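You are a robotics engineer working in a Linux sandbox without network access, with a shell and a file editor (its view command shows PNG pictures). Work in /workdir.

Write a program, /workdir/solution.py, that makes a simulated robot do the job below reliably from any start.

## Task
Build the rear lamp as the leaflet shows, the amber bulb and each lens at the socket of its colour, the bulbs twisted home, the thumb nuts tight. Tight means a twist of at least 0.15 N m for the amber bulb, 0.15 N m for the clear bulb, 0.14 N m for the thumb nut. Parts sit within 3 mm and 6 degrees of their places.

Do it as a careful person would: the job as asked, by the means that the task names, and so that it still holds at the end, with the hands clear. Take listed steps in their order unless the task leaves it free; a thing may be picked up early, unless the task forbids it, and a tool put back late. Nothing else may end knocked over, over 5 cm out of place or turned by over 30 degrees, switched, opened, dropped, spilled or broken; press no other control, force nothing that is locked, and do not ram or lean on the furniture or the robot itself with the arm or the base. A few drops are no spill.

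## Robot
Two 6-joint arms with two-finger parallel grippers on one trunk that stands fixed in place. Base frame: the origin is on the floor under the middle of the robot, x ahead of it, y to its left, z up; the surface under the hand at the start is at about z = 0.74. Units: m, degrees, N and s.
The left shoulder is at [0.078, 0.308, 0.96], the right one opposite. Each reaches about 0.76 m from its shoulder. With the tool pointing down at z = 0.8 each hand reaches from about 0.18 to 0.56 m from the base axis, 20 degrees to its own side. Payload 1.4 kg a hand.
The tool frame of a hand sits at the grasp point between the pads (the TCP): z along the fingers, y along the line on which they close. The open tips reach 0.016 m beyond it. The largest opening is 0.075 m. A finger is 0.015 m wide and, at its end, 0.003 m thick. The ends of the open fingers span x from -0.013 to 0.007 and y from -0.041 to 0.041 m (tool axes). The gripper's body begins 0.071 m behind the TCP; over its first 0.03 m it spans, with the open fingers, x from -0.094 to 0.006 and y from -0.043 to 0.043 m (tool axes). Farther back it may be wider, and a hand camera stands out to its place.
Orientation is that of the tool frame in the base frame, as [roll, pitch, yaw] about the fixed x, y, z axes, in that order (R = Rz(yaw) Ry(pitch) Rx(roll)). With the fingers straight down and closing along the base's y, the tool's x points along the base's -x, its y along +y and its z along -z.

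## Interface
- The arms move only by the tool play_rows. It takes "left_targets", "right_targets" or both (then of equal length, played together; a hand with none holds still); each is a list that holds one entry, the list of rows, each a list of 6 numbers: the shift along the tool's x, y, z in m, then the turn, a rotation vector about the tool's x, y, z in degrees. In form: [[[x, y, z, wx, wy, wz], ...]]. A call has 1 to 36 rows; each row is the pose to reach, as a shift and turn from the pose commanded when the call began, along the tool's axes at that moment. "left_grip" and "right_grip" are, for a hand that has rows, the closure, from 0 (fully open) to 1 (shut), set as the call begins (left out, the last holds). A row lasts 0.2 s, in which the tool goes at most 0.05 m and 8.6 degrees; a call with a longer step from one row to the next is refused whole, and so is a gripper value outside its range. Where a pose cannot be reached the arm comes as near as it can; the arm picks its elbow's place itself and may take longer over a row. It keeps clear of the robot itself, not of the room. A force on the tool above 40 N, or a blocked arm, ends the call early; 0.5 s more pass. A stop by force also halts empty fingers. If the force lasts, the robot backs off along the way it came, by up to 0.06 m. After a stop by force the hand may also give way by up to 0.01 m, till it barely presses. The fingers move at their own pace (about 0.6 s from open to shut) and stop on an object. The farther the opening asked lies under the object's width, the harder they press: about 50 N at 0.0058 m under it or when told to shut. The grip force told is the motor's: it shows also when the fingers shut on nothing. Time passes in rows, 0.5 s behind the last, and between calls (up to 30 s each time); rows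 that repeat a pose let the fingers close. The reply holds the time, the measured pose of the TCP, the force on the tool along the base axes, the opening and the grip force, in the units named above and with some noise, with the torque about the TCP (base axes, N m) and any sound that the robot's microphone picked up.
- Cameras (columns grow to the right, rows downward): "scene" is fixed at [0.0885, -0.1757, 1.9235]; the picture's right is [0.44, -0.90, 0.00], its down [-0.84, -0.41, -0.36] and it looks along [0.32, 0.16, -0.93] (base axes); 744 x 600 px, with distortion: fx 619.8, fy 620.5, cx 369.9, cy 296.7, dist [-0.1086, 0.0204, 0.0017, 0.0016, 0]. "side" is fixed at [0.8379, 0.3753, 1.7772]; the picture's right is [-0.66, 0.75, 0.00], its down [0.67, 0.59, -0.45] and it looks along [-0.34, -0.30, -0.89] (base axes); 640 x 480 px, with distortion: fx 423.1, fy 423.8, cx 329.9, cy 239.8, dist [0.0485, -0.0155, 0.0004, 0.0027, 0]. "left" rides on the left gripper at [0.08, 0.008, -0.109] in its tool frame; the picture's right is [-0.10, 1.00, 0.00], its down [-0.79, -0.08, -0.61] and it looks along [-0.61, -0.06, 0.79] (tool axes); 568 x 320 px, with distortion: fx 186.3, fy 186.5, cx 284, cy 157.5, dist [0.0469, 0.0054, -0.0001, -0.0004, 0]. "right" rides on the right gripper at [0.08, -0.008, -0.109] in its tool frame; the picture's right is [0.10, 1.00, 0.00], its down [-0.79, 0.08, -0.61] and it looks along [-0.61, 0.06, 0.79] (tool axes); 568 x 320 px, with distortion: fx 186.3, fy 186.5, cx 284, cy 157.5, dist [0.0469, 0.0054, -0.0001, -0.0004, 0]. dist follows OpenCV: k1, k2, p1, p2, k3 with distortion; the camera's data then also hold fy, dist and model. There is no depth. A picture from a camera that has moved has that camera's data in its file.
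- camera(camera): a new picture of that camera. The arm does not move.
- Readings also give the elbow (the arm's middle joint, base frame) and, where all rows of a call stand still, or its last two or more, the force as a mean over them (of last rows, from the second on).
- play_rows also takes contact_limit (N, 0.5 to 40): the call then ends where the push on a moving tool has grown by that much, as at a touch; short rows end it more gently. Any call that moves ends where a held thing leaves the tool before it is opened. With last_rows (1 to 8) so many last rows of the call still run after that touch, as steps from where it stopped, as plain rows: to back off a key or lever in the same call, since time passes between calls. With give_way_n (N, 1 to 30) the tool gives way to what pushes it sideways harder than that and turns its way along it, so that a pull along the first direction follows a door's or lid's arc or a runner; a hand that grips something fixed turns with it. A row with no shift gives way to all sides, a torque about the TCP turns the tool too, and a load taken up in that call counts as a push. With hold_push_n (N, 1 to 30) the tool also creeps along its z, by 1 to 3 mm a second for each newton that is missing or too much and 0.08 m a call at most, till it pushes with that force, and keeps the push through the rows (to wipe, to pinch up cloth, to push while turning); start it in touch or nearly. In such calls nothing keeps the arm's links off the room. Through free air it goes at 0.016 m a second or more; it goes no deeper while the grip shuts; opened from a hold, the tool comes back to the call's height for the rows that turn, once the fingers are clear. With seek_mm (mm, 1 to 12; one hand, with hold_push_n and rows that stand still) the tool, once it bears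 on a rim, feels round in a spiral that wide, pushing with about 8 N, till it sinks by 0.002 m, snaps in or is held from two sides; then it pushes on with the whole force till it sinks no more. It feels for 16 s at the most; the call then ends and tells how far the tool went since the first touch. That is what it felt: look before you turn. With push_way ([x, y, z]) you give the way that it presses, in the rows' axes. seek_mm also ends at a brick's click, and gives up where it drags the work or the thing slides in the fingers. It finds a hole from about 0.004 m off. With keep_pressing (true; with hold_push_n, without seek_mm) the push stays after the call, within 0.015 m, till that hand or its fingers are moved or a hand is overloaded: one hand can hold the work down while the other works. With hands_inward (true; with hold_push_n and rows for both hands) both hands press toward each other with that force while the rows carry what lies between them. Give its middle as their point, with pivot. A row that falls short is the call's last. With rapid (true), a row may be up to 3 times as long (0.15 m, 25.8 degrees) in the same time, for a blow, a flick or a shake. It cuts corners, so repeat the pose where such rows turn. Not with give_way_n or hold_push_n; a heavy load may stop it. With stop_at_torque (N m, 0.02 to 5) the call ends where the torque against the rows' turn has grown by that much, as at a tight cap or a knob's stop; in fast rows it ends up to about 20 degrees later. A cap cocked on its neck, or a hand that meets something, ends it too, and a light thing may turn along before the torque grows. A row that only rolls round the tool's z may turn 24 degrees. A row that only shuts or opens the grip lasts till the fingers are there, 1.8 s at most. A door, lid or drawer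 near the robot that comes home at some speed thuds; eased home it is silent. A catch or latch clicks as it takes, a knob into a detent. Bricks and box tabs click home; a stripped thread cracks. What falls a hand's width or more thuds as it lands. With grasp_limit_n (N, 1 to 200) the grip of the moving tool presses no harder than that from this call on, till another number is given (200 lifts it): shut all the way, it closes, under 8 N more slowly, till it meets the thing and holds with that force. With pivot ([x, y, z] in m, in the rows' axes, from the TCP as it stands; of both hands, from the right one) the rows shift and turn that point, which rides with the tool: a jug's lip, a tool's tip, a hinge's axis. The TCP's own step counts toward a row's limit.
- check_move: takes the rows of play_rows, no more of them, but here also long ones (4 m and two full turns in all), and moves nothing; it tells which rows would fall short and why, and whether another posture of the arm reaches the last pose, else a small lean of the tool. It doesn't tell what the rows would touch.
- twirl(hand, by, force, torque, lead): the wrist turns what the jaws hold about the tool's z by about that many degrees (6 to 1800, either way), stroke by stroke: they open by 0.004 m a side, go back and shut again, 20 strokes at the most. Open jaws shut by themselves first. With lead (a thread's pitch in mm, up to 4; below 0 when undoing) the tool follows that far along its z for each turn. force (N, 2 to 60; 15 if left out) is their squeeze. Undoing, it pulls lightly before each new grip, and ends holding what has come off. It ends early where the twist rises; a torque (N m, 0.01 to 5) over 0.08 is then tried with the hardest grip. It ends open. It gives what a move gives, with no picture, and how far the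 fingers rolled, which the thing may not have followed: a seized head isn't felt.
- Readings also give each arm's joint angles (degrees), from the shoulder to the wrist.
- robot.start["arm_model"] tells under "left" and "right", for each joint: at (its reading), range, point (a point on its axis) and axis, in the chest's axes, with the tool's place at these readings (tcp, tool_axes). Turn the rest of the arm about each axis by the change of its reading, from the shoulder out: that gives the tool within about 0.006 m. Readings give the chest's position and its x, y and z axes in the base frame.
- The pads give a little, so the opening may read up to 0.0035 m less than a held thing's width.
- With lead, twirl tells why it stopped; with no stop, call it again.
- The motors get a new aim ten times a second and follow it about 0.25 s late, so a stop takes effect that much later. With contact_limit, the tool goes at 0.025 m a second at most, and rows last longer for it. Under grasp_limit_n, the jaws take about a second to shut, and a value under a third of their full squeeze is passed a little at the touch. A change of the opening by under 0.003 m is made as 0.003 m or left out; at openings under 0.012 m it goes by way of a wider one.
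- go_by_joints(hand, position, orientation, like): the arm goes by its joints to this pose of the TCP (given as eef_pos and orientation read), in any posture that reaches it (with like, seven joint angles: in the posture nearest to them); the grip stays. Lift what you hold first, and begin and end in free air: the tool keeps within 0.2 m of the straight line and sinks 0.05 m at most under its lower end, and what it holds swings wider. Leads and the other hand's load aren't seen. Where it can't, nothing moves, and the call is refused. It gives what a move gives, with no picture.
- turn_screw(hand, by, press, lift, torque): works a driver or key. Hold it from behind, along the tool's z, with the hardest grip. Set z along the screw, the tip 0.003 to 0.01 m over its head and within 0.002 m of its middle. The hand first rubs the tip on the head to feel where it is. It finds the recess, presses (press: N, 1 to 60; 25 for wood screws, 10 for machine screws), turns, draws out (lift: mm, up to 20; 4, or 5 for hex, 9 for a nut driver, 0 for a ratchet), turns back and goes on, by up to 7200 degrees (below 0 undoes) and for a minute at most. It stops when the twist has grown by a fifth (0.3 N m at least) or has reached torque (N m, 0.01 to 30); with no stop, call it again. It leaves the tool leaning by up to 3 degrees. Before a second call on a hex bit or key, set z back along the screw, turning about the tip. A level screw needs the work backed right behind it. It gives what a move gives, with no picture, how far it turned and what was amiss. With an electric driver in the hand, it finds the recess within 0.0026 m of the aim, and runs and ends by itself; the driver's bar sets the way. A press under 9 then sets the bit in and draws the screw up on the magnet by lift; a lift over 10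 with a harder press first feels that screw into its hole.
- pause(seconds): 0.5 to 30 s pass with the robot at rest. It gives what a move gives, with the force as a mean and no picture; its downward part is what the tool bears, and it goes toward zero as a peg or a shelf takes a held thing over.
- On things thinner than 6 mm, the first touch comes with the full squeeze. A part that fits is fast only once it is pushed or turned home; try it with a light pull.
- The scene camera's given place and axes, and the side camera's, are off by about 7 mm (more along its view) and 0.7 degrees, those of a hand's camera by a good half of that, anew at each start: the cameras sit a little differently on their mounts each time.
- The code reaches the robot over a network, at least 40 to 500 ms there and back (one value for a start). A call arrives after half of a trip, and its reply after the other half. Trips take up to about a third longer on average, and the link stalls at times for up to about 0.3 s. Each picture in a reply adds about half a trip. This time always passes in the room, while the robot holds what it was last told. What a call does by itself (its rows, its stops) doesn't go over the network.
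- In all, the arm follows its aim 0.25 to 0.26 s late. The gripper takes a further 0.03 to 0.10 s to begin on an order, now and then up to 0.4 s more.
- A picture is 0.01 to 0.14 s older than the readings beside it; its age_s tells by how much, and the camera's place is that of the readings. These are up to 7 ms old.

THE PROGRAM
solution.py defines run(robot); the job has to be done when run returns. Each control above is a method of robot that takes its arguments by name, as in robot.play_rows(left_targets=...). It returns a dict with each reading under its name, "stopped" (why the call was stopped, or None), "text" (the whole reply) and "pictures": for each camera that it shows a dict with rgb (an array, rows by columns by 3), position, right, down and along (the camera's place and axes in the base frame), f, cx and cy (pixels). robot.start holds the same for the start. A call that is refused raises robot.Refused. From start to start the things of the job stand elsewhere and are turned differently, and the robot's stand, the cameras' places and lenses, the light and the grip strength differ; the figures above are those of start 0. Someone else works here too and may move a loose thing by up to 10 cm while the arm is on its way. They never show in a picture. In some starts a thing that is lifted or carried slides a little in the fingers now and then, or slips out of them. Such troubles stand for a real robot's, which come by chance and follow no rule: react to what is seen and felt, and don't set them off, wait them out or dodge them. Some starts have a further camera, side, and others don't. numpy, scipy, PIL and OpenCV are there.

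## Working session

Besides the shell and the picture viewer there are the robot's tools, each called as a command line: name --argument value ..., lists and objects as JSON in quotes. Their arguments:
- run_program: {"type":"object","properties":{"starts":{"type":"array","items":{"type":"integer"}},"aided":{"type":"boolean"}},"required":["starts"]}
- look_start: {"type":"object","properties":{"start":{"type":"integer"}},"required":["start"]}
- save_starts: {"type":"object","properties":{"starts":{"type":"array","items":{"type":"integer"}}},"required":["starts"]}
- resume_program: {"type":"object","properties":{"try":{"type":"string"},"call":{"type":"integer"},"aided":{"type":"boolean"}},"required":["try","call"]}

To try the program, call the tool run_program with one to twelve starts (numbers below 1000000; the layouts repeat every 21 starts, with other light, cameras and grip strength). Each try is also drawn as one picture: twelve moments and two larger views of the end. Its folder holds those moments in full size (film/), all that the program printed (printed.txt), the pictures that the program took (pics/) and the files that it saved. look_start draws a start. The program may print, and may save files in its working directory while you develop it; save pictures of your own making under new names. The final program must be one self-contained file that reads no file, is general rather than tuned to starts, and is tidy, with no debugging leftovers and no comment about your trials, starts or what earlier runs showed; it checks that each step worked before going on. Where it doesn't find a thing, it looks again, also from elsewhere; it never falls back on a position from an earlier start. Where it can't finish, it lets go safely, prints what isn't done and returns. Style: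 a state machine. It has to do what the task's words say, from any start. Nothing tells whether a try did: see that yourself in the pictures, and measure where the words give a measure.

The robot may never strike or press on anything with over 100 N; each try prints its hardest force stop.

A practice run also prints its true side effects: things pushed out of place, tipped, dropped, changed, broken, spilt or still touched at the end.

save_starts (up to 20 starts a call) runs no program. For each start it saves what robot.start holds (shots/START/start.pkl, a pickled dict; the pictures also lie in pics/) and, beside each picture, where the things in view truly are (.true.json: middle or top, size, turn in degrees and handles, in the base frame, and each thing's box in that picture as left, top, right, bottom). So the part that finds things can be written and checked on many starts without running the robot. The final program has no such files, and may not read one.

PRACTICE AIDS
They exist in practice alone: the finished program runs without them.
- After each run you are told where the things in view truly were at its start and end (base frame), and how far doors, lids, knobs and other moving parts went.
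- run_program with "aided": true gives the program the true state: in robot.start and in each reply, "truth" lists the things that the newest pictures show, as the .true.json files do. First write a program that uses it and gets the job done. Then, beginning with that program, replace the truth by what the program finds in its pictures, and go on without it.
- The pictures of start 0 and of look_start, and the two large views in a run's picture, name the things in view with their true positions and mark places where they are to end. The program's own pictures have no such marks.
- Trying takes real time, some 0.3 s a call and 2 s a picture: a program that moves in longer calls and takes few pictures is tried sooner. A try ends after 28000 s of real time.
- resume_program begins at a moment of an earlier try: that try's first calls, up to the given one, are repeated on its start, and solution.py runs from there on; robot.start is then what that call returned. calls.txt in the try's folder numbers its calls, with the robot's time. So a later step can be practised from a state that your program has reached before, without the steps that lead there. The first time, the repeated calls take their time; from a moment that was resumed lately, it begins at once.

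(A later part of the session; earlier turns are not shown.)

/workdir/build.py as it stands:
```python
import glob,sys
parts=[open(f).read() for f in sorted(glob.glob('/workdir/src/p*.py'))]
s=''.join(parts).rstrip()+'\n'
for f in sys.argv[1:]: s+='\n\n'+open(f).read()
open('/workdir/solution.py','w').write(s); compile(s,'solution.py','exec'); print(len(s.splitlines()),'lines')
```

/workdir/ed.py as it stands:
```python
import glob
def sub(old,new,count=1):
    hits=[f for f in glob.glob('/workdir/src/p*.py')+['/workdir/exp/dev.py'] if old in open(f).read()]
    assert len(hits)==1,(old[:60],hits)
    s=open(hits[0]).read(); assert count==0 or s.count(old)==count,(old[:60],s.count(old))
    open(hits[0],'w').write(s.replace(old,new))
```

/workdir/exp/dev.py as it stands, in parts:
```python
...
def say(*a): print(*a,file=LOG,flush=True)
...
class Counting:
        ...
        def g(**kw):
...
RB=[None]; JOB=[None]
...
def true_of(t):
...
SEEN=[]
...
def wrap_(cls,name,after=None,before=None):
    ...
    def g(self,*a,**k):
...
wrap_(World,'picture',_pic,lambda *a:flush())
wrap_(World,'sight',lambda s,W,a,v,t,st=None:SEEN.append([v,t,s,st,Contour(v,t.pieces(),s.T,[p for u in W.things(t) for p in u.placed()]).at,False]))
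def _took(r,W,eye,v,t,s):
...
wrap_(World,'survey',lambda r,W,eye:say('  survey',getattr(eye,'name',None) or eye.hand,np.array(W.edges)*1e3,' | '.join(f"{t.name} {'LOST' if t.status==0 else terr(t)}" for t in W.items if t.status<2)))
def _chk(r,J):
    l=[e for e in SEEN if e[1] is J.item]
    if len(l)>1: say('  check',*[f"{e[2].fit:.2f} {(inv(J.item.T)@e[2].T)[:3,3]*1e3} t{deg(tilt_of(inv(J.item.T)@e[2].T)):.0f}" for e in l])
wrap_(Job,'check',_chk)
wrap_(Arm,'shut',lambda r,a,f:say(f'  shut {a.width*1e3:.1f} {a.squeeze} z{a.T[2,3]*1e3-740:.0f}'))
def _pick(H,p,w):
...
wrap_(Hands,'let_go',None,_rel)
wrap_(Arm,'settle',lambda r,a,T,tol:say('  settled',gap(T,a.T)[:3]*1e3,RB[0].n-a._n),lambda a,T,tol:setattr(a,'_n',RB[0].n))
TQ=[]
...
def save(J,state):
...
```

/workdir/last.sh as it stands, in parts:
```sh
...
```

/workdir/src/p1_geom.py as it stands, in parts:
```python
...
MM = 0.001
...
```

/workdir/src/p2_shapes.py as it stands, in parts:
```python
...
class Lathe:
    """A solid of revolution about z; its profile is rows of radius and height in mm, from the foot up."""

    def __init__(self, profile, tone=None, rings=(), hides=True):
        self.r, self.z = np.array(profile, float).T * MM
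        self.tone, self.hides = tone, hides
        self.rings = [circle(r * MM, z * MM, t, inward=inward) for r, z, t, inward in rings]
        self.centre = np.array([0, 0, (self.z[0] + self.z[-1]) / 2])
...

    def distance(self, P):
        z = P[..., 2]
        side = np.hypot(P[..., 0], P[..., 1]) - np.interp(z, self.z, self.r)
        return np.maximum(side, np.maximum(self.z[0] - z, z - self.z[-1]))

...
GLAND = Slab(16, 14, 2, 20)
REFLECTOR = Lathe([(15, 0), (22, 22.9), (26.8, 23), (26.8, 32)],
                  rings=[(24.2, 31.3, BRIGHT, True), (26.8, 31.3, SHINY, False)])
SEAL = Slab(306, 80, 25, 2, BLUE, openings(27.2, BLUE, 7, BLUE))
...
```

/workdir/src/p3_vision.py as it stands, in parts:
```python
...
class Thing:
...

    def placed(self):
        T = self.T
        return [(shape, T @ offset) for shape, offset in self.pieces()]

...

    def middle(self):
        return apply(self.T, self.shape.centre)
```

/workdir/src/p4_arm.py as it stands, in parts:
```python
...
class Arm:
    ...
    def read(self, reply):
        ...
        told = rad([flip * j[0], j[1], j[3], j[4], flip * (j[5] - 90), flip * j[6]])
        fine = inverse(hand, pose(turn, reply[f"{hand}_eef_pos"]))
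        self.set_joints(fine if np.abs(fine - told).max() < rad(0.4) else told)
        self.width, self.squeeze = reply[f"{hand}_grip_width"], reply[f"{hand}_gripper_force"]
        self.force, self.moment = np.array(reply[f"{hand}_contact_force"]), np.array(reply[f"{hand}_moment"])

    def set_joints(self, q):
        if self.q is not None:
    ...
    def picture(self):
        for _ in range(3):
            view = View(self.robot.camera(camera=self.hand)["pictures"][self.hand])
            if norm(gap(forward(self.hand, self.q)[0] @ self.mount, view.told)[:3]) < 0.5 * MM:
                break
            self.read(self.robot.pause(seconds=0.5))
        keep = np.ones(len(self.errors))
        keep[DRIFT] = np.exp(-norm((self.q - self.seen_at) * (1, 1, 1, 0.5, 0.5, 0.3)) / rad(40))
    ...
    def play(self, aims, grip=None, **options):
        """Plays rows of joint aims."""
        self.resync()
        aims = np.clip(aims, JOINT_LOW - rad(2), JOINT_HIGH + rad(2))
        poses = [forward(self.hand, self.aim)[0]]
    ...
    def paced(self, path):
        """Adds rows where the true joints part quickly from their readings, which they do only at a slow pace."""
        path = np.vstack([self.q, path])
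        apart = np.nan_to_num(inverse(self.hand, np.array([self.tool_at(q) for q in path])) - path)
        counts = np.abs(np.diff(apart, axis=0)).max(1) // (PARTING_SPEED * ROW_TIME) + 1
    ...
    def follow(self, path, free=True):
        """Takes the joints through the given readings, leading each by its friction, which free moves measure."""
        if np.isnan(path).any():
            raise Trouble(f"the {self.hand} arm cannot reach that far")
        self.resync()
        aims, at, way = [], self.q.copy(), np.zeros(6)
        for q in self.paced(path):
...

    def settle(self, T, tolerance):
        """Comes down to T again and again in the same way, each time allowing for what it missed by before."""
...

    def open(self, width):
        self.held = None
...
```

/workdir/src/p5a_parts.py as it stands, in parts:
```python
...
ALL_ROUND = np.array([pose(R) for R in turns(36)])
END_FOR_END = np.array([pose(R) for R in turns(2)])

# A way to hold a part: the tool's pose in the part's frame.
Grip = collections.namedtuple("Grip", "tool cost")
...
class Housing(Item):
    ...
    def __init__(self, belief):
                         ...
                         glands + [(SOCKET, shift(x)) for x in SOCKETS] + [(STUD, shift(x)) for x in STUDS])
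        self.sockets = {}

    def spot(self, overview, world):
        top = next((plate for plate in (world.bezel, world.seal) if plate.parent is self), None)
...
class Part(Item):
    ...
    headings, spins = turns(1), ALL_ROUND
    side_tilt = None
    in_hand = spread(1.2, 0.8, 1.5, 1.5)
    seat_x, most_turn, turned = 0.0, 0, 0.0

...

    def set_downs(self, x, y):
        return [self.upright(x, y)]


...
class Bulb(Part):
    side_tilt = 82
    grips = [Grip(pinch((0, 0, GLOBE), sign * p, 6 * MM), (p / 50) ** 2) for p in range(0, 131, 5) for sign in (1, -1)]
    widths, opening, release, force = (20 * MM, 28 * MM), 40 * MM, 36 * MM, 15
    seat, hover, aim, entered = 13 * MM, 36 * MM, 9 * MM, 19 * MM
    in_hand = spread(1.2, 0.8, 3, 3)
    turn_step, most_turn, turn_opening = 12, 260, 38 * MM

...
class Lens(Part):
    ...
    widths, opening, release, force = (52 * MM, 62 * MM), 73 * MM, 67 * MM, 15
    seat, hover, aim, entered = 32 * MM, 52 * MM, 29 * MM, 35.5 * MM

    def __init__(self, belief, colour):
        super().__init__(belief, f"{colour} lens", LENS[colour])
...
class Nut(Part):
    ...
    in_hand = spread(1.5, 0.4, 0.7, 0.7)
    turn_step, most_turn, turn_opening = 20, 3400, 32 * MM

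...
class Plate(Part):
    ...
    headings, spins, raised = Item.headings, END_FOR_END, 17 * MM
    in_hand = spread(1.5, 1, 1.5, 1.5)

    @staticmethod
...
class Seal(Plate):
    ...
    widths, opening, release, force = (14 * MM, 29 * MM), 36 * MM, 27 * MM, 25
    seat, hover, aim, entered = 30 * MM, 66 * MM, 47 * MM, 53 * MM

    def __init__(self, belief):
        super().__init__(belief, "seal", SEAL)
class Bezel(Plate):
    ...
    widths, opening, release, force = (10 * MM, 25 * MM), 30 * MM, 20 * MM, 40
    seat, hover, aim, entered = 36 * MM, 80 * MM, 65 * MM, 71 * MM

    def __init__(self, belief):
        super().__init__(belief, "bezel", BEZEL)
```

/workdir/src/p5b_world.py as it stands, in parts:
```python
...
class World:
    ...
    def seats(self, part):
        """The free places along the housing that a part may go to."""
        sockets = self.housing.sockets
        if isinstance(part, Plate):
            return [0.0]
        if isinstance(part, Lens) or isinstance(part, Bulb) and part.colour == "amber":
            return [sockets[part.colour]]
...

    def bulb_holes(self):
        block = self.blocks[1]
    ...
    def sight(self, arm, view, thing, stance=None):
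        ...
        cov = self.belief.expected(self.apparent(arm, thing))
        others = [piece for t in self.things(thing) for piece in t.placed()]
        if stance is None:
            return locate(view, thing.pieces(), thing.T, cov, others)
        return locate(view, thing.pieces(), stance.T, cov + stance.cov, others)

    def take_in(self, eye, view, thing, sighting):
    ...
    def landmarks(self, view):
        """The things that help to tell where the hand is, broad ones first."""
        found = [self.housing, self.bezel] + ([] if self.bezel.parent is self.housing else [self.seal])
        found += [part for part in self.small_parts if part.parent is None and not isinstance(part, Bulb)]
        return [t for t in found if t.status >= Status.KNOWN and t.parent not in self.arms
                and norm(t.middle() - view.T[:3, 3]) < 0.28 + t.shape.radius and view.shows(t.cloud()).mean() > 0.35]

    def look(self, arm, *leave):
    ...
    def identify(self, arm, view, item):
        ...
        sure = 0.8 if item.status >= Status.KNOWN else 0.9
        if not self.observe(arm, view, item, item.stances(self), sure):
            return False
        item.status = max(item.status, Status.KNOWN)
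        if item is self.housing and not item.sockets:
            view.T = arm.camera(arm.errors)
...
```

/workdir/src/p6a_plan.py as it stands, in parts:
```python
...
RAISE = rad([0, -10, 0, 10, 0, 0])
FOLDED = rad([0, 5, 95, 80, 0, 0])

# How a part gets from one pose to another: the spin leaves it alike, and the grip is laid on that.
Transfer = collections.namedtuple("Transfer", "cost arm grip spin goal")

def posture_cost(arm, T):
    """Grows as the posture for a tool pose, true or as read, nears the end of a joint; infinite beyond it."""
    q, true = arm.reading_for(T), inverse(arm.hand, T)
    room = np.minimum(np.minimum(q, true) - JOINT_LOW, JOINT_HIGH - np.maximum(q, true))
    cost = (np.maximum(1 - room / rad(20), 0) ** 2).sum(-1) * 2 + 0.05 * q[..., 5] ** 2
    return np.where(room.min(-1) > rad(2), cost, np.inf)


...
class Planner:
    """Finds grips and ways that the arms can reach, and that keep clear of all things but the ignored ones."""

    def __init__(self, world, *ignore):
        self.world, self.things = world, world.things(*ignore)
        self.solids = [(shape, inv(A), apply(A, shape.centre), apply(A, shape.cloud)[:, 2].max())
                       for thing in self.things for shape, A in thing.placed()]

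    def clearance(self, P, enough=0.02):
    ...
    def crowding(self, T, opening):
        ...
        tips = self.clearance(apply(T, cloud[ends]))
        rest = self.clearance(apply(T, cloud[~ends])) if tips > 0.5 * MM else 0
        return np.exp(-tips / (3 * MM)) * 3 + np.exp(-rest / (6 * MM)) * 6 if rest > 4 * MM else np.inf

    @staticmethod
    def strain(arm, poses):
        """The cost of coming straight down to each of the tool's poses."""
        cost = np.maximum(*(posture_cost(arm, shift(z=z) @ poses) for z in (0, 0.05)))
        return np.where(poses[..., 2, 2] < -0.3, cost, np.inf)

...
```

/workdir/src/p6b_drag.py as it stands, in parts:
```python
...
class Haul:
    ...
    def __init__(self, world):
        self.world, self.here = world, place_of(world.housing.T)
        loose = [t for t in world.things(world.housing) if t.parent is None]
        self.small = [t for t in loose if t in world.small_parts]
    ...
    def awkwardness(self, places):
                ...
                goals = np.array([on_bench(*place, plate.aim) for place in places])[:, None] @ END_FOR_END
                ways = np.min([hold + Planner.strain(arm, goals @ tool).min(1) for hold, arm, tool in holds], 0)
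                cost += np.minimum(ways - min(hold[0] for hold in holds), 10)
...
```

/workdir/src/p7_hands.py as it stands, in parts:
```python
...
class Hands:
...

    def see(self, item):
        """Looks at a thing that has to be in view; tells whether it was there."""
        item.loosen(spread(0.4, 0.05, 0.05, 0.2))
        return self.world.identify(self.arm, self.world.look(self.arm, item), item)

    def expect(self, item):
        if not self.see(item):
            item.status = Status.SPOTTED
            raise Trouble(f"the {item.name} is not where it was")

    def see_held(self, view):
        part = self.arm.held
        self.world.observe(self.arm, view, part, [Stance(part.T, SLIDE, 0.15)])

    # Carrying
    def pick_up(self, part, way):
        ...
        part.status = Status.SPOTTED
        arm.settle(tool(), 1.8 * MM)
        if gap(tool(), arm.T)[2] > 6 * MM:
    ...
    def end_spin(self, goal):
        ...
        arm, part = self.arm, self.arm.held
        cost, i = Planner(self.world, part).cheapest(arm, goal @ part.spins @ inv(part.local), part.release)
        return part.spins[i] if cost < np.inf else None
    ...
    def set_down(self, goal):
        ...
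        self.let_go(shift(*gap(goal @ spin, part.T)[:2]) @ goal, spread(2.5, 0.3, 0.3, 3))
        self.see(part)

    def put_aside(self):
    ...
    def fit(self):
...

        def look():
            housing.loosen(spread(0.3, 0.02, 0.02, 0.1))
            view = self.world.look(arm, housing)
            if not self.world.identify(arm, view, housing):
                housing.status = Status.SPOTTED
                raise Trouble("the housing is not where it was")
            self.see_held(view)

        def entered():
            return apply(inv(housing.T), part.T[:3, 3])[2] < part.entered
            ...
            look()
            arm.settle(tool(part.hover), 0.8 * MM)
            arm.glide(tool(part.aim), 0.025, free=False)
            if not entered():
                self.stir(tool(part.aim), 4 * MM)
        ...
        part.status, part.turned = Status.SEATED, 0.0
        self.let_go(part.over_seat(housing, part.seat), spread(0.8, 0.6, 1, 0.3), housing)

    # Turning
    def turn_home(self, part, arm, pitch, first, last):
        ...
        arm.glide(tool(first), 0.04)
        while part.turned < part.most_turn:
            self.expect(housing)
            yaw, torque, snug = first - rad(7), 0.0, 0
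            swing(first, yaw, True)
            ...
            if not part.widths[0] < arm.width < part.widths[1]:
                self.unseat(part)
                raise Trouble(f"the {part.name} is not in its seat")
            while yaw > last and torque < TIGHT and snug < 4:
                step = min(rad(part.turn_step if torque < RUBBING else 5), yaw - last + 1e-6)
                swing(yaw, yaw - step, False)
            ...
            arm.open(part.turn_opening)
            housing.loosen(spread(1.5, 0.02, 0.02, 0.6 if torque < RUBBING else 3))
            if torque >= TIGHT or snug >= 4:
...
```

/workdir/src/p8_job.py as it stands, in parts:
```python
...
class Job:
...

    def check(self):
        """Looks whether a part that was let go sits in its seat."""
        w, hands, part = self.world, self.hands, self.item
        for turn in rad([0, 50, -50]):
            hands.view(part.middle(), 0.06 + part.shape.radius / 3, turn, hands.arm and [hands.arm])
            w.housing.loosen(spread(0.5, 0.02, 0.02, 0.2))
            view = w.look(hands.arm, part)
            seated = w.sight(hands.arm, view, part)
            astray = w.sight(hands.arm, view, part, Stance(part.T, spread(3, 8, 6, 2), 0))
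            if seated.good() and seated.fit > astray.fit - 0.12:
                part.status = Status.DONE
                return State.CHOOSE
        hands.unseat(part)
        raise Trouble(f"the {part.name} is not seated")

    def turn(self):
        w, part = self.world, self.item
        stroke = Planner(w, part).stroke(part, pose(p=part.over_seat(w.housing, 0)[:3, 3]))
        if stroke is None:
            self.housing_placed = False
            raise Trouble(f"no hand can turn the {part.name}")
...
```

```bash
cd /workdir && python3 - <<'E'
from ed import sub
# hollow reflector
sub('''    """A solid of revolution about z; its profile is rows of radius and height in mm, from the foot up."""

    def __init__(self, profile, tone=None, rings=(), hides=True):
        self.r, self.z = np.array(profile, float).T * MM
        self.tone, self.hides = tone, hides
''','''    """A solid of revolution about z; its profile, and that of its bore, is rows of radius and height in mm."""
    hides = True

    def __init__(self, profile, tone=None, rings=(), bore=None):
        self.r, self.z = np.array(profile, float).T * MM
        self.tone, self.bore = tone, bore and np.array(bore).T[::-1] * MM
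''')
sub('''        z = P[..., 2]
        side = np.hypot(P[..., 0], P[..., 1]) - np.interp(z, self.z, self.r)
''','''        z, r = P[..., 2], np.hypot(P[..., 0], P[..., 1])
        side = r - np.interp(z, self.z, self.r)
        if self.bore is not None:
            side = np.maximum(side, np.interp(z, *self.bore) - r)
''')
sub('''REFLECTOR = Lathe([(15, 0), (22, 22.9), (26.8, 23), (26.8, 32)],
''','''REFLECTOR = Lathe([(15, 0), (22, 22.9), (26.8, 23), (26.8, 32)], bore=[(11.5, 0), (19, 23), (23.5, 32)],
''')
# joint features
sub('''    def placed(self):
''','''    def features(self):
        """The pieces by which it is found in a picture."""
        return self.pieces()

    def placed(self):
''')
sub('''        self.sockets = {}

''','''        self.sockets, self.fitted = {}, []

    def features(self):
        return self.pieces() + [(part.shape, part.local) for part in self.fitted]

''')
sub('''        others = [piece for t in self.things(thing) for piece in t.placed()]
        if stance is None:
            return locate(view, thing.pieces(), thing.T, cov, others)
        return locate(view, thing.pieces(), stance.T, cov + stance.cov, others)
''','''        own = self.housing.fitted if thing is self.housing else []
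        others = [piece for t in self.things(thing, *own) for piece in t.placed()]
        if stance is None:
            return locate(view, thing.features(), thing.T, cov, others)
        return locate(view, thing.features(), stance.T, cov + stance.cov, others)
''')
sub("Contour(v,t.pieces(),s.T,","Contour(v,t.features(),s.T,")
sub('''        found = [self.housing, self.bezel] + ([] if self.bezel.parent is self.housing else [self.seal])
        found += [part for part in self.small_parts if part.parent is None and not isinstance(part, Bulb)]
        return [t for t in found if t.status >= Status.KNOWN and t.parent not in self.arms
                and norm(t.middle() - view.T[:3, 3]) < 0.28 + t.shape.radius and view.shows(t.cloud()).mean() > 0.35]
''','''        return [t for t in [self.housing, self.bezel, self.seal] + self.lenses + self.reflectors + self.nuts
                if t.status == Status.KNOWN and t.parent is None
                and norm(t.middle() - view.T[:3, 3]) < 0.28 + t.shape.radius and view.shows(t.cloud()).mean() > 0.35]
''')
# picture
sub('''            if norm(gap(forward(self.hand, self.q)[0] @ self.mount, view.told)[:3]) < 0.5 * MM:
                break
            self.read(self.robot.pause(seconds=0.5))
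''','''            told = view.told @ inv(self.mount)
            if norm(gap(forward(self.hand, self.q)[0], told)[:3]) < 2.5 * MM:
                self.set_joints(self.refined(self.q, told, rad(1)))
                break
            self.read(self.robot.pause(seconds=1))
''')
sub('''        fine = inverse(hand, pose(turn, reply[f"{hand}_eef_pos"]))
        self.set_joints(fine if np.abs(fine - told).max() < rad(0.4) else told)
''','''        self.set_joints(self.refined(told, pose(turn, reply[f"{hand}_eef_pos"]), rad(0.4)))
''')
sub('''    def set_joints(self, q):''','''    def refined(self, q, T, most):
        """The joint angles for a pose as read, unless they are far from the rougher angles q."""
        fine = inverse(self.hand, T)
        return fine if np.abs(fine - q).max() < most else q

    def set_joints(self, q):''')
# settle
s=open('src/p4_arm.py').read(); a=s.index('    def settle('); b=s.index('    def open(')
sub(s[a:b],'''    def settle(self, T, across, up=np.inf):
        """Comes down to T again and again in the same way, each time allowing for what it missed by before."""
        allowance = np.zeros(3)
        for _ in range(5):
            miss = gap(T, self.T)[:3]
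            if norm(miss[:2]) < across and abs(miss[2]) < up:
                break
            allowance -= 0.5 * np.clip(miss, -5 * MM, 5 * MM)
            goal, above = (self.reading_for(shift(*allowance + UP * z) @ T) for z in (0, 8 * MM))
            if np.isnan([goal, above]).any():
                break
            way = np.where(goal > above, 1, -1)
            run_up = np.maximum(np.abs(goal - above), rad([0.5, 0, 0.5, 0.8, 0.8, 0.8])) * way
            lead = self.drag(goal, way)
            self.play([goal - run_up - lead] * 3 + [goal + lead - t * run_up for t in (1, 0.7, 0.4, 0.15, 0)])

    def sink(self, height):
        """Goes on straight down to a height, with the leads that the joints have."""
        way = [shift(z=t * (height - self.T[2, 3])) @ self.T for t in eased(abs(height - self.T[2, 3]), 5 * MM)]
        path = self.reading_for(np.array(way)) - self.reading_for(self.T) + self.q
        self.play(np.array(self.paced(path)) + self.aim - self.q)

''')
sub('''        if np.isnan(path).any():
            raise Trouble(f"the {self.hand} arm cannot reach that far")
        self.resync()
        aims, at''','''        self.resync()
        aims, at''')
sub('''        path = np.vstack([self.q, path])
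''','''        if np.isnan(path).any():
            raise Trouble(f"the {self.hand} arm cannot reach that far")
        path = np.vstack([self.q, path])
''')
sub("arm.settle(tool(), 1.8 * MM)","arm.settle(tool(), 2 * MM, 2.5 * MM)")
sub('''            arm.settle(tool(part.hover), 0.8 * MM)
            arm.glide(tool(part.aim), 0.025, free=False)
''','''            arm.settle(tool(part.hover), 0.9 * MM)
            arm.sink(tool(part.aim)[2, 3])
''')
sub("wrap_(Arm,'settle',lambda r,a,T,tol:say('  settled',gap(T,a.T)[:3]*1e3,RB[0].n-a._n),lambda a,T,tol:setattr(a,'_n',RB[0].n))","wrap_(Arm,'settle',lambda r,a,T,*t:say('  settled',gap(T,a.T)[:3]*1e3,RB[0].n-a._n),lambda a,T,*t:setattr(a,'_n',RB[0].n))")
# planning margins
sub('''def posture_cost(arm, T):
    """Grows as the posture for a tool pose, true or as read, nears the end of a joint; infinite beyond it."""
    q, true = arm.reading_for(T), inverse(arm.hand, T)
    room = np.minimum(np.minimum(q, true) - JOINT_LOW, JOINT_HIGH - np.maximum(q, true))
    cost = (np.maximum(1 - room / rad(20), 0) ** 2).sum(-1) * 2 + 0.05 * q[..., 5] ** 2
    return np.where(room.min(-1) > rad(2), cost, np.inf)
''','''def posture_cost(arm, T, spare=rad(4)):
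    """Grows as the posture for a tool pose, true or as read, nears the end of a joint; infinite beyond it."""
    q, true = arm.reading_for(T), inverse(arm.hand, T)
    room = np.minimum(np.minimum(q, true) - JOINT_LOW - UNSTRETCHED, JOINT_HIGH - np.maximum(q, true))
    cost = (np.maximum(1 - room / rad(20), 0) ** 2).sum(-1) * 2.5 + 0.05 * q[..., 5] ** 2
    return np.where(room.min(-1) > spare, cost, np.inf)
''')
sub('''FOLDED = rad([0, 5, 95, 80, 0, 0])
''','''FOLDED = rad([0, 5, 95, 80, 0, 0])
UNSTRETCHED = rad([0, 0, 12, 0, 0, 0])
''')
sub('''    """Finds grips and ways that the arms can reach, and that keep clear of all things but the ignored ones."""

    def __init__(self, world, *ignore):
        self.world, self.things = world, world.things(*ignore)
''','''    """Finds grips and ways that the arms can reach, and that keep clear of all things but the ignored ones.
    Plans keep a margin, which a lenient planner uses up when a part sits in the fingers otherwise than planned."""

    def __init__(self, world, *ignore, lenient=False):
        self.world, self.things = world, world.things(*ignore)
        self.slack, self.spare = (3 * MM, 0.0) if lenient else (0.0, rad(4))
''')
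sub('''        rest = self.clearance(apply(T, cloud[~ends])) if tips > 0.5 * MM else 0
        return np.exp(-tips / (3 * MM)) * 3 + np.exp(-rest / (6 * MM)) * 6 if rest > 4 * MM else np.inf

    @staticmethod
    def strain(arm, poses):
        """The cost of coming straight down to each of the tool's poses."""
        cost = np.maximum(*(posture_cost(arm, shift(z=z) @ poses) for z in (0, 0.05)))
''','''        rest = self.clearance(apply(T, cloud[~ends])) if tips + self.slack > 0.5 * MM else 0
        return np.exp(-tips / (3 * MM)) * 3 + np.exp(-rest / (6 * MM)) * 6 if rest + self.slack > 5 * MM else np.inf

    def strain(self, arm, poses):
        """The cost of coming straight down to each of the tool's poses."""
        cost = np.maximum(*(posture_cost(arm, shift(z=z) @ poses, self.spare) for z in (0, 0.05)))
''')
sub("hold + Planner.strain(arm","hold + self.planner.strain(arm")
sub('''        self.world, self.here = world, place_of(world.housing.T)
''','''        self.world, self.here, self.planner = world, place_of(world.housing.T), Planner(world)
''')
sub("cost, i = Planner(self.world, part).cheapest(arm, goal @ part.spins @ inv(part.local), part.release)","planner = Planner(self.world, part, lenient=True)\n        cost, i = planner.cheapest(arm, goal @ part.spins @ inv(part.local), part.release)")
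sub('''    grips = [Grip(pinch((0, 0, GLOBE), sign * p, 6 * MM), (p / 50) ** 2) for p in range(0, 131, 5) for sign in (1, -1)]
''','''    grips = [Grip(pinch((0, 0, GLOBE), p, 6 * MM), (p / 50) ** 2) for p in range(-130, 131, 5)]
''')
E
python3 build.py exp/dev.py
```

```text
2357 lines
```

```bash
cd /workdir && python3 - <<'E'
from ed import sub
sub('''        """The cost of coming straight down to each of the tool's poses."""
        cost = np.maximum(*(posture_cost(arm, shift(z=z) @ poses, self.spare) for z in (0, 0.05)))
''','''        """The cost of coming straight down to each of the tool's poses; a flat view of the fingertips adds to it."""
        cost = np.maximum(*(posture_cost(arm, shift(z=z) @ poses, self.spare) for z in (0, 0.05)))
        cost = cost + 4 * ramp(poses[..., 2, :3] @ -unit(arm.mount[:3, 3]), -0.15, 0.2)
''')
s=open('src/p8_job.py').read(); a=s.index('    def check('); b=s.index('    def turn(')
sub(s[a:b],'''    def check(self):
        """Looks whether a part that was let go sits in its seat; one that hangs is rubbed in."""
        w, hands, part = self.world, self.hands, self.item
        for turn in rad([0, 40, -40, 0]):
            hands.view(part.middle(), 0.06 + part.shape.radius / 3, turn, hands.arm and [hands.arm])
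            w.housing.loosen(spread(0.5, 0.02, 0.02, 0.2))
            view = hands.expect(w.housing)
            seated = w.sight(hands.arm, view, part)
            astray = w.sight(hands.arm, view, part, Stance(part.T, spread(3, 8, 6, 2), 0))
            if seated.good(max(0.55, astray.fit - 0.15)) and part.distance_to(seated.T) < SEAT_TOLERANCE:
                w.take_in(hands.arm, view, part, seated)
                w.tick_off(part)
                return State.CHOOSE
            if part.presses and astray.good() and SEAT_TOLERANCE < part.distance_to(astray.T) < 0.03:
                hands.rub_in(part, astray.T)
                w.housing.loosen(spread(2, 0.02, 0.02, 1))
        w.unseat(part)
        raise Trouble(f"the {part.name} is not seated")

''')
sub('''    def middle(self):
''','''    def distance_to(self, T):
        """How far its points would move at most, were it at T."""
        return norm(apply(T, self.shape.cloud) - apply(self.T, self.shape.cloud), axis=1).max()

    def middle(self):
''')
sub('''    def see(self, item):
        """Looks at a thing that has to be in view; tells whether it was there."""
        item.loosen(spread(0.4, 0.05, 0.05, 0.2))
        return self.world.identify(self.arm, self.world.look(self.arm, item), item)

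    def expect(self, item):
        if not self.see(item):
            item.status = Status.SPOTTED
            raise Trouble(f"the {item.name} is not where it was")
''','''    def expect(self, item):
        """Looks at a thing that has to be in view, and gives the picture."""
        item.loosen(spread(0.4, 0.02, 0.02, 0.15))
        view = self.world.look(self.arm, item)
        if not self.world.identify(self.arm, view, item):
            item.status = Status.SPOTTED
            raise Trouble(f"the {item.name} is not where it was")
        return view
''')
sub('''        self.see(part)
''','''        self.world.identify(arm, self.world.look(arm, part), part)
''')
sub('''        def look():
            housing.loosen(spread(0.3, 0.02, 0.02, 0.1))
            view = self.world.look(arm, housing)
            if not self.world.identify(arm, view, housing):
                housing.status = Status.SPOTTED
                raise Trouble("the housing is not where it was")
            self.see_held(view)

''','')
sub('''        look()
        for _ in range(3):
            arm.glide(tool(part.hover), 0.04)
            look()
''','''        self.see_held(self.expect(housing))
        for _ in range(3):
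            arm.glide(tool(part.hover), 0.04)
            self.see_held(self.world.look(arm))
''')
sub('''spread(0.8, 0.6, 1, 0.3), housing)
''','''part.in_seat, housing)

    def rub_in(self, part, hanging):
        """Presses with the shut fingertips on the highest point of a hanging part, and stirs it."""
        point = apply(part.T, max(part.presses, key=lambda p: apply(hanging, p)[2]))
        poses = np.array([pinch_above(point + UP * 2 * MM, pitch, yaw)
                          for pitch in (0, 15, 30) for yaw in rad(np.arange(0, 360, 15))])
        planner = Planner(self.world, part)
        (cost, i), arm = min(((planner.cheapest(arm, poses, 0), arm) for arm in self.world.arms), key=lambda way: way[0])
        if cost < np.inf:
            self.go(arm, shift(z=0.04) @ poses[i], 0)
            self.expect(self.world.housing)
            arm.glide(shift(z=-3 * MM) @ poses[i], 0.03, free=False)
            self.stir(shift(z=-3 * MM) @ poses[i], 4 * MM)
            self.rise()
''')
sub('''    @staticmethod
    def unseat(part):
        part.put(part.T, spread(5, 3, 3, 3))
        part.status = Status.SPOTTED

''','')
sub("self.unseat(part)","self.world.unseat(part)",2)
sub('''                part.status = Status.DONE
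                return self.rise()''','''                self.world.tick_off(part)
                return self.rise()''')
sub('''    def bulb_holes(self):''','''    def tick_off(self, part):
        part.status = Status.DONE
        if not part.most_turn:
            self.housing.fitted.append(part)

    @staticmethod
    def unseat(part):
        part.put(part.T, spread(5, 3, 3, 3))
        part.status = Status.SPOTTED

    def notice_seated(self, part):
        """Takes a part that is found in a free seat as seated, unless it was turned there in vain."""
        for x in self.seats(part) if part.turned <= part.most_turn else ():
            seat = part.over_seat(self.housing, part.seat, x)
            d = gap(seat, part.T)
            if norm(d[:2]) < SEAT_TOLERANCE and -0.01 < d[2] < SEAT_TOLERANCE and tilt_of(part.T) * part.shape.radius < SEAT_TOLERANCE:
                part.put(seat, part.in_seat, self.housing)
                part.seat_x, part.status = x, Status.SEATED
                if not part.most_turn:
                    self.tick_off(part)

    def bulb_holes(self):''')
sub('''        sockets = self.housing.sockets
        if isinstance(part, Plate):''','''        sockets = self.housing.sockets
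        if not sockets:
            return []
        if isinstance(part, Plate):''')
sub('''        item.status = max(item.status, Status.KNOWN)
''','''        item.status = Status.KNOWN
        if isinstance(item, Part):
            self.notice_seated(item)
''')
sub('''        if not self.observe(arm, view, item, item.stances(self), sure):''','''        stances = item.stances(self) + (item.stances_at_seats(self) if isinstance(item, Part) else [])
        if not self.observe(arm, view, item, stances, sure):''')
sub('''    def set_downs(self, x, y):
        return [self.upright(x, y)]
''','''    def stances_at_seats(self, world):
        """In each seat nearby, and caught on its way in."""
        found = []
        for x in world.seats(self):
            seat = self.over_seat(world.housing, self.seat, x)
            if norm(seat[:2, 3] - self.middle()[:2]) < 0.04:
                lean = min(15, deg(8 * MM / self.shape.radius))
                found += [Stance(seat, self.in_seat, 0.0), self.stance(shift(z=0.01) @ seat, spread(4, 7, lean, 1), 0.1)]
        return found

    def set_downs(self, x, y):
        return [self.upright(x, y)]
''')
sub('''    side_tilt = None
    in_hand = spread(1.2, 0.8, 1.5, 1.5)
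''','''    side_tilt, presses = None, ()
    in_hand, in_seat = spread(1.2, 0.8, 1.5, 1.5), spread(0.8, 0.6, 1, 0.1)
''')
sub('''    in_hand = spread(1.5, 1, 1.5, 1.5)
''','''    in_hand, in_seat = spread(1.5, 1, 1.5, 1.5), spread(0.8, 0.4, 0.08, 0.3)
''')
sub('''32 * MM, 52 * MM, 29 * MM, 35.5 * MM
''','''32 * MM, 52 * MM, 29 * MM, 35.5 * MM
    presses = [(0, 0, 38 * MM)]
''')
sub('''30 * MM, 66 * MM, 47 * MM, 53 * MM
''','''30 * MM, 66 * MM, 47 * MM, 53 * MM
    presses = [(x * MM, 0, SEAL.height) for x in (-PITCH / 2, PITCH / 2)]
''')
sub('''36 * MM, 80 * MM, 65 * MM, 71 * MM
''','''36 * MM, 80 * MM, 65 * MM, 71 * MM
    presses = [(x * MM, 0, BEZEL.height) for x in (-120, 120)]
''')
sub('''END_FOR_END = np.array([pose(R) for R in turns(2)])
''','''END_FOR_END = np.array([pose(R) for R in turns(2)])
SEAT_TOLERANCE = 3.5 * MM
''')
sub("turn_step, most_turn, turn_opening = 12, 260, 38 * MM","easy_turn, most_turn, turn_opening = 40, 260, 38 * MM")
sub("turn_step, most_turn, turn_opening = 20, 3400, 32 * MM","easy_turn, most_turn, turn_opening = 1800, 3400, 32 * MM")
sub('''step = min(rad(part.turn_step if torque < RUBBING else 5), yaw - last + 1e-6)''','''step = 4 if torque > RUBBING else np.clip(part.easy_turn - part.turned, 14, 75)
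                step = min(rad(step), yaw - last + 1e-6)''')
sub('''        while part.turned < part.most_turn:
            self.expect(housing)
''','''        for stroke in itertools.takewhile(lambda _: part.turned <= part.most_turn, itertools.count()):
            if stroke % 3 == 0:
                self.expect(housing)
''')
sub("housing.loosen(spread(1.5, 0.02, 0.02, 0.6 if torque < RUBBING else 3))","housing.loosen(spread(1, 0.02, 0.02, 0.4 if torque < RUBBING else 3))")
sub('''def _chk(r,J):
    l=[e for e in SEEN if e[1] is J.item]
    if len(l)>1: say('  check',*[f"{e[2].fit:.2f} {(inv(J.item.T)@e[2].T)[:3,3]*1e3} t{deg(tilt_of(inv(J.item.T)@e[2].T)):.0f}" for e in l])
wrap_(Job,'check',_chk)
''','''def _chk(s,W,a,v,t,st=None):
    if sys._getframe(2).f_code.co_name=='check': say(f"  {'astray' if st else 'seated'} {s.fit:.2f} d{t.distance_to(s.T)*1e3:.1f} {(inv(t.T)@s.T)[:3,3]*1e3} t{deg(tilt_of(inv(t.T)@s.T)):.0f}")
_s=World.sight
def _sight(W,a,v,t,st=None):
    s=_s(W,a,v,t,st)
    if sys._getframe(1).f_code.co_name=='check': say(f"  {'astray' if st else 'seated'} {s.fit:.2f} d{t.distance_to(s.T)*1e3:.1f} {(inv(t.T)@s.T)[:3,3]*1e3} t{deg(tilt_of(inv(t.T)@s.T)):.0f}")
    return s
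World.sight=_sight
wrap_(Hands,'rub_in',None,lambda *a:say('  rub in'))
''')
E
cat > exp/y.py <<'E'
def run(robot):
    RB[0]=R=Counting(robot); JOB[0]=J=Job(R); J.steps=[J.world.nuts]
    drive(J,State.START,lambda J,s:s is State.FIT); save(J,State.FIT); say('ck',R.n)
    H,w=J.hands,J.world; a=H.arm; p=a.held; h=w.housing
    def tru(tag):
        R.camera(camera=a.hand); u=true_of(p); g=true_of(h); y=rad(g['yaw']); c=np.array(g['centre'])+.007*np.array([np.sin(y),-np.cos(y),0])
        st=min((c+s*np.array([np.cos(y),np.sin(y),0]) for s in STUDS),key=lambda s:norm(s-u['centre']))
        say(tag,'true',(np.array(u['centre'])-st)[:2]*1e3,round(u['centre'][2]*1e3-747),'t',u['tilt'],'hz',g['centre'][2],g['tilt'],'believed',gap(p.over_seat(h,0),p.T)[:3]*1e3,'F',a.force)
    spin=H.end_spin(p.over_seat(h,.047))
    tool=lambda z:p.over_seat(h,z)@spin@inv(p.local)
    H.go(a,tool(.09)); H.see_held(H.expect(h))
    for d in [(0,0),(2,0),(0,2),(-3,0),(0,-3),(3,3)]:
        a.glide(tool(.058),.04); H.see_held(H.expect(h)); D=shift(d[0]*MM,d[1]*MM)
        a.settle(D@tool(.056),.9*MM); tru(f'{d} hover'); a.sink(tool(.043)[2,3]); tru(' down')
        H.stir(tool(.043),3*MM); tru(' stirred'); H.rise(.012); tru(' up'); h.loosen(spread(2,.02,.02,1))
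E
python3 build.py exp/dev.py exp/y.py
```

```text
2430 lines
```

run_program --starts '[0]' --aided true

```text
start 0: the program ran to its end; ended at 350 s after 195 calls; force stops 0; side effects: lamp nut is still touched; picture: runs/037_start0/film.png
truly, at the start (base frame, m): lamp housing middle [0.462, -0.117, 0.764], turned 173.0 degrees; reflector bowl middle [0.479, 0.098, 0.756], turned -64.0 degrees; amber lens middle [0.442, -0.479, 0.759], turned 168.0 degrees; reflector bowl middle [0.584, 0.096, 0.756], turned 13.0 degrees; red lens middle [0.444, -0.245, 0.759], turned 2.0 degrees; reflector bowl middle [0.579, -0.001, 0.756], turned -159.0 degrees; clear lens middle [0.427, -0.356, 0.759], turned -78.0 degrees; blue seal middle [0.65, 0.306, 0.758], turned -89.0 degrees; chrome bezel middle [0.584, -0.371, 0.76], turned -100.0 degrees; amber bulb middle [0.326, 0.207, 0.751], turned 19.0 degrees; clear bulb middle [0.314, 0.299, 0.751], turned 114.0 degrees; clear bulb middle [0.319, 0.421, 0.751], turned 124.0 degrees; thumb nut middle [0.36, -0.216, 0.747], turned -160.0 degrees; thumb nut middle [0.349, -0.401, 0.747], turned 122.0 degrees; bulb block middle [0.383, 0.276, 0.748], turned -90.0 degrees; reflector block middle [0.478, 0.306, 0.747], turned -90.0 degrees
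truly, at the end (base frame, m): lamp housing middle [0.401, -0.047, 0.764], turned 121.0 degrees; reflector bowl middle [0.479, 0.098, 0.756], turned -64.0 degrees; amber lens middle [0.442, -0.479, 0.759], turned 168.0 degrees; reflector bowl middle [0.584, 0.096, 0.756], turned 13.0 degrees; red lens middle [0.444, -0.245, 0.759], turned 2.0 degrees; reflector bowl middle [0.579, -0.001, 0.756], turned -159.0 degrees; clear lens middle [0.427, -0.356, 0.759], turned -78.0 degrees; blue seal middle [0.65, 0.306, 0.758], turned -89.0 degrees; chrome bezel middle [0.584, -0.371, 0.76], turned -100.0 degrees; amber bulb middle [0.326, 0.207, 0.751], turned 19.0 degrees; clear bulb middle [0.314, 0.299, 0.751], turned 114.0 degrees; clear bulb middle [0.319, 0.421, 0.751], turned 124.0 degrees; thumb nut middle [0.36, -0.216, 0.747], turned -160.0 degrees; thumb nut middle [0.478, -0.161, 0.804], turned 94.0 degrees; bezel rest middle [0.584, -0.371, 0.748], turned -100.0 degrees; leaflet middle [0.771, -0.122, 0.873], turned -91.0 degrees
fetch: the thumb nut is not where it was
```

```bash
cd /workdir && sh last.sh 150 | awk '/^FETCH/{f=1} f'
```

```text
FETCH thumb nut @83 t174
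  pick thumb nut [ 343.3 -401.4  747. ] right cost 1.3 lean 0 pitch 0 -> [ 484.8 -156.3  787.5]
  L87 red lens 0.89/125e[-3,-1,0] | clear lens 0.84/55e[-4,-2,0] | nut 1.00/69e[-3,-1,0] | nut 1.00/37e[-6,-1,0]
  L89 red lens 0.83/144e[-3,-1,0] | clear lens 0.86/55e[-4,-2,0] | nut 0.89/75e[-3,-1,0] | nut? 0.00~0.00/44e[37,55,0]
  ** fetch: the thumb nut is not where it was
RECOVER thumb nut @89 t182
INSPECT thumb nut @91 t185
  L94 red lens 0.87/124e[-3,-1,0] | amber lens 0.92/53e[-5,-3,0] | clear lens 0.90/67e[-3,-2,1] | nut 1.00/67e[-3,-1,0] | nut? 0.00~0.00/36e[38,55,0]
  L96 amber lens 0.86/114e[-5,-2,0] | clear lens 0.86/99e[-3,-2,1] | nut? 0.00~0.00/37e[38,55,0]
  L98 bezel 0.87/155e[-4,-3,0] | amber lens 0.91/46e[-5,-3,0] | clear lens 0.82/152e[-3,-2,1] | nut? 0.00~0.00/36e[38,55,0]
SURVEY thumb nut @98 t194
  survey scene [ 282. -614.  582.] leaflet  | reflector block  | bulb block  | thumb nut e[-4,-1,0]
INSPECT thumb nut @100 t199
  L103 bezel 0.71/99e[-4,-3,-1] | amber lens 0.93/50e[-5,-3,0] | clear lens 0.87/116e[-3,-2,1] | nut 1.00/36e[-6,-1,0]
FETCH thumb nut @103 t204
  pick thumb nut [ 299.7 -458.   747. ] right cost 1.3 lean 0 pitch 0 -> [ 485.  -156.3  787.5]
  L107 bezel 0.70/158e[-4,-3,-1] | red lens 0.88/80e[-3,-1,0] | clear lens 0.80/126e[-3,-2,1] | nut 1.00/37e[-7,0,0]
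  L109 bezel 0.93/157e[-4,-3,-1] | clear lens 0.77/141e[-3,-2,1] | nut 1.00/43e[-7,0,0]
  settled [ 1.4 -0.7  1.2] 0
  shut 19.1 19.4 z21
  L114 nut 1.00/24e[-6,0,0]t1/1
END FIT calls 114 t 216.0 real 93 cpu 17 setbacks 1
ck 114
  L116 red lens 0.91/127e[-2,-1,0] | refl 0.79/207e[0,-3,0] | nut 0.98/52e[-2,-1,-1] | housing 0.98/197e[0,-1,0] | nut 1.00/24e[-2,-1,0]t1/1
  L118 red lens 0.88/127e[-2,-1,0] | clear lens? 0.66/107e[-2,-2,1] | refl 0.84/213e[0,-3,0] | nut 1.00/63e[-2,-1,-1] | housing 0.95/209e[0,-1,0] | nu
  settled [ 0.   0.6 -0.7] 4
(0, 0) hover true [-0.1 -0.7] 56 t 0 hz 0.764 0 believed [-0.1  0.7 55.3] F [-1.1 -1.4  1.7]
 down true [-0.1  0.3] 48 t 0 hz 0.764 0 believed [ 0.6  0.8 47. ] F [ 2.8 -0.3  6.7]
  stir [0.7 0.8 4. ] [ 2.8 -0.3  6.7]
 stirred true [-0.1  0.3] 48 t 0 hz 0.764 0 believed [ 0.3 -0.5 45.9] F [-0.3 -0.9  5.4]
 up true [-1.1 -0.7] 52 t 1 hz 0.767 1 believed [-2.6 -1.6 51.6] F [-1.3 -0.3 -4.1]
  L131 red lens 0.88/125e[-2,-1,0] | clear lens 0.81/107e[-2,-2,0] | refl 0.75/181e[0,-2,0] | nut 1.00/63e[-1,-1,-1] | housing 0.74~0.75/198e[1,-2,0]t
  settled [ 2.8 -1.6  3.4] 5
(2, 0) hover true [ 6.9 -0.3] 63 t 4 hz 0.764 0 believed [ 4.7 -1.4 59.4] F [ 0.2 -0.6  1.6]
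 down true [ 4.9 -0.3] 49 t 4 hz 0.764 0 believed [ 4.5 -1.6 46.3] F [ 0.3 -1.2  4.1]
  stir [ 4.6 -1.7  3.3] [ 0.3 -1.2  4.1]
 stirred true [ 2.9 -0.3] 49 t 5 hz 0.764 0 believed [ 2.3 -4.  45.1] F [2.2 0.2 5.1]
 up true [-1.1 -1.3] 54 t 5 hz 0.764 0 believed [-2.1 -5.  51.5] F [ 1.5 -0.3 -2.2]
  L145 red lens 0.87/124e[-1,-1,0] | clear lens 0.88/103e[-1,-2,0] | refl 0.81/179e[0,-2,0] | nut 1.00/60e[-1,-1,-1] | housing 0.99/203e[0,-1,0] | nut
  settled [-0.3  0.8 -2.7] 3
(0, 2) hover true [-1.1  3.7] 57 t 4 hz 0.764 0 believed [-0.5  3.  53.3] F [-0.4  0.3  1.7]
 down true [0.9 4.7] 50 t 4 hz 0.764 0 believed [ 0.8  3.8 47.2] F [-0.1 -0.9  1.6]
  stir [0.8 3.6 4.2] [-0.1 -0.9  1.6]
 stirred true [ 0.9 -0.3] 48 t 5 hz 0.764 0 believed [-0.4 -0.2 43.9] F [-3.   0.4  4.1]
 up true [-4.1 -2.3] 55 t 5 hz 0.764 0 believed [-4.1 -1.8 52.2] F [-0.1  0.  -3.2]
  L157 red lens 0.87/123e[-1,-1,0] | clear lens 0.87/102e[-2,-2,0] | refl 0.77/176e[0,-2,0] | nut 0.98/59e[-1,-1,-1] | housing 0.98/201e[0,-1,0] | nut
  settled [0.8 0.1 0.7] 1
(-3, 0) hover true [-1.1 -1.3] 60 t 5 hz 0.764 0 believed [-2.4  0.3 56.7] F [ 0.  -0.7  0.9]
 down true [-0.  -1.1] 48 t 0 hz 0.765 0 believed [ 0.7  1.4 44.6] F [ 1.3 -0.4  2.8]
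  stir [0.7 1.2 1.6] [ 1.3 -0.4  2.8]
 stirred true [0.9 0.3] 48 t 0 hz 0.764 0 believed [-0.9  0.  42.9] F [-2.5 -0.3  2.1]
 up true [-1.1 -0.7] 50 t 1 hz 0.766 1 believed [-4.6 -1.4 47.5] F [ 2.1  0.1 -3.8]
  L169 red lens 0.86/124e[-2,-1,0] | clear lens 0.87/103e[-2,-2,0] | refl 0.78/178e[0,-2,0] | nut 0.98/60e[-1,-1,-1] | housing 0.96/195e[0,-1,0] | nut
  settled [ 1.9 -0.5  3. ] 5
(0, -3) hover true [ 2.9 -5.3] 63 t 1 hz 0.764 0 believed [ 1.7 -3.4 59. ] F [ 0.1 -1.   0.9]
 down true [ 1.9 -5.3] 49 t 1 hz 0.764 0 believed [ 0.8 -3.6 45.5] F [ 2.8 -0.7  4.4]
  stir [ 1.  -3.7  2.5] [ 2.8 -0.7  4.4]
 stirred true [ 2.9 -2.3] 49 t 2 hz 0.764 0 believed [ 1.5 -3.4 44.4] F [0.1 0.  3. ]
 up true [-0.1 -3.3] 56 t 1 hz 0.764 0 believed [-0.3 -3.8 52.8] F [ 0.6  0.4 -2.1]
  L183 red lens 0.92/121e[-2,-1,0] | clear lens 0.86/101e[-2,-2,0] | refl 0.74/156e[0,-2,0] | nut 0.98/59e[-1,-1,-1] | housing 0.95/204e[-1,-1,0] | nu
  settled [-1.4  0.2 -1.1] 5
(3, 3) hover true [1.9 1.7] 58 t 1 hz 0.764 0 believed [ 1.4  3.3 54.9] F [-0.6 -0.9  0.9]
 down true [4.9 1.7] 49 t 2 hz 0.764 0 believed [ 4.3  3.9 45.7] F [-0.9 -1.7  3.3]
  stir [4.4 3.8 2.7] [-0.9 -1.7  3.3]
 stirred true [-0.1  0.7] 48 t 0 hz 0.764 0 believed [-1.  -0.8 43.7] F [-2.5 -0.2  2.9]
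 up true [-0.1  0.7] 57 t 1 hz 0.764 0 believed [-2.  -1.2 52.9] F [ 0.1 -0.5 -3.6]
```

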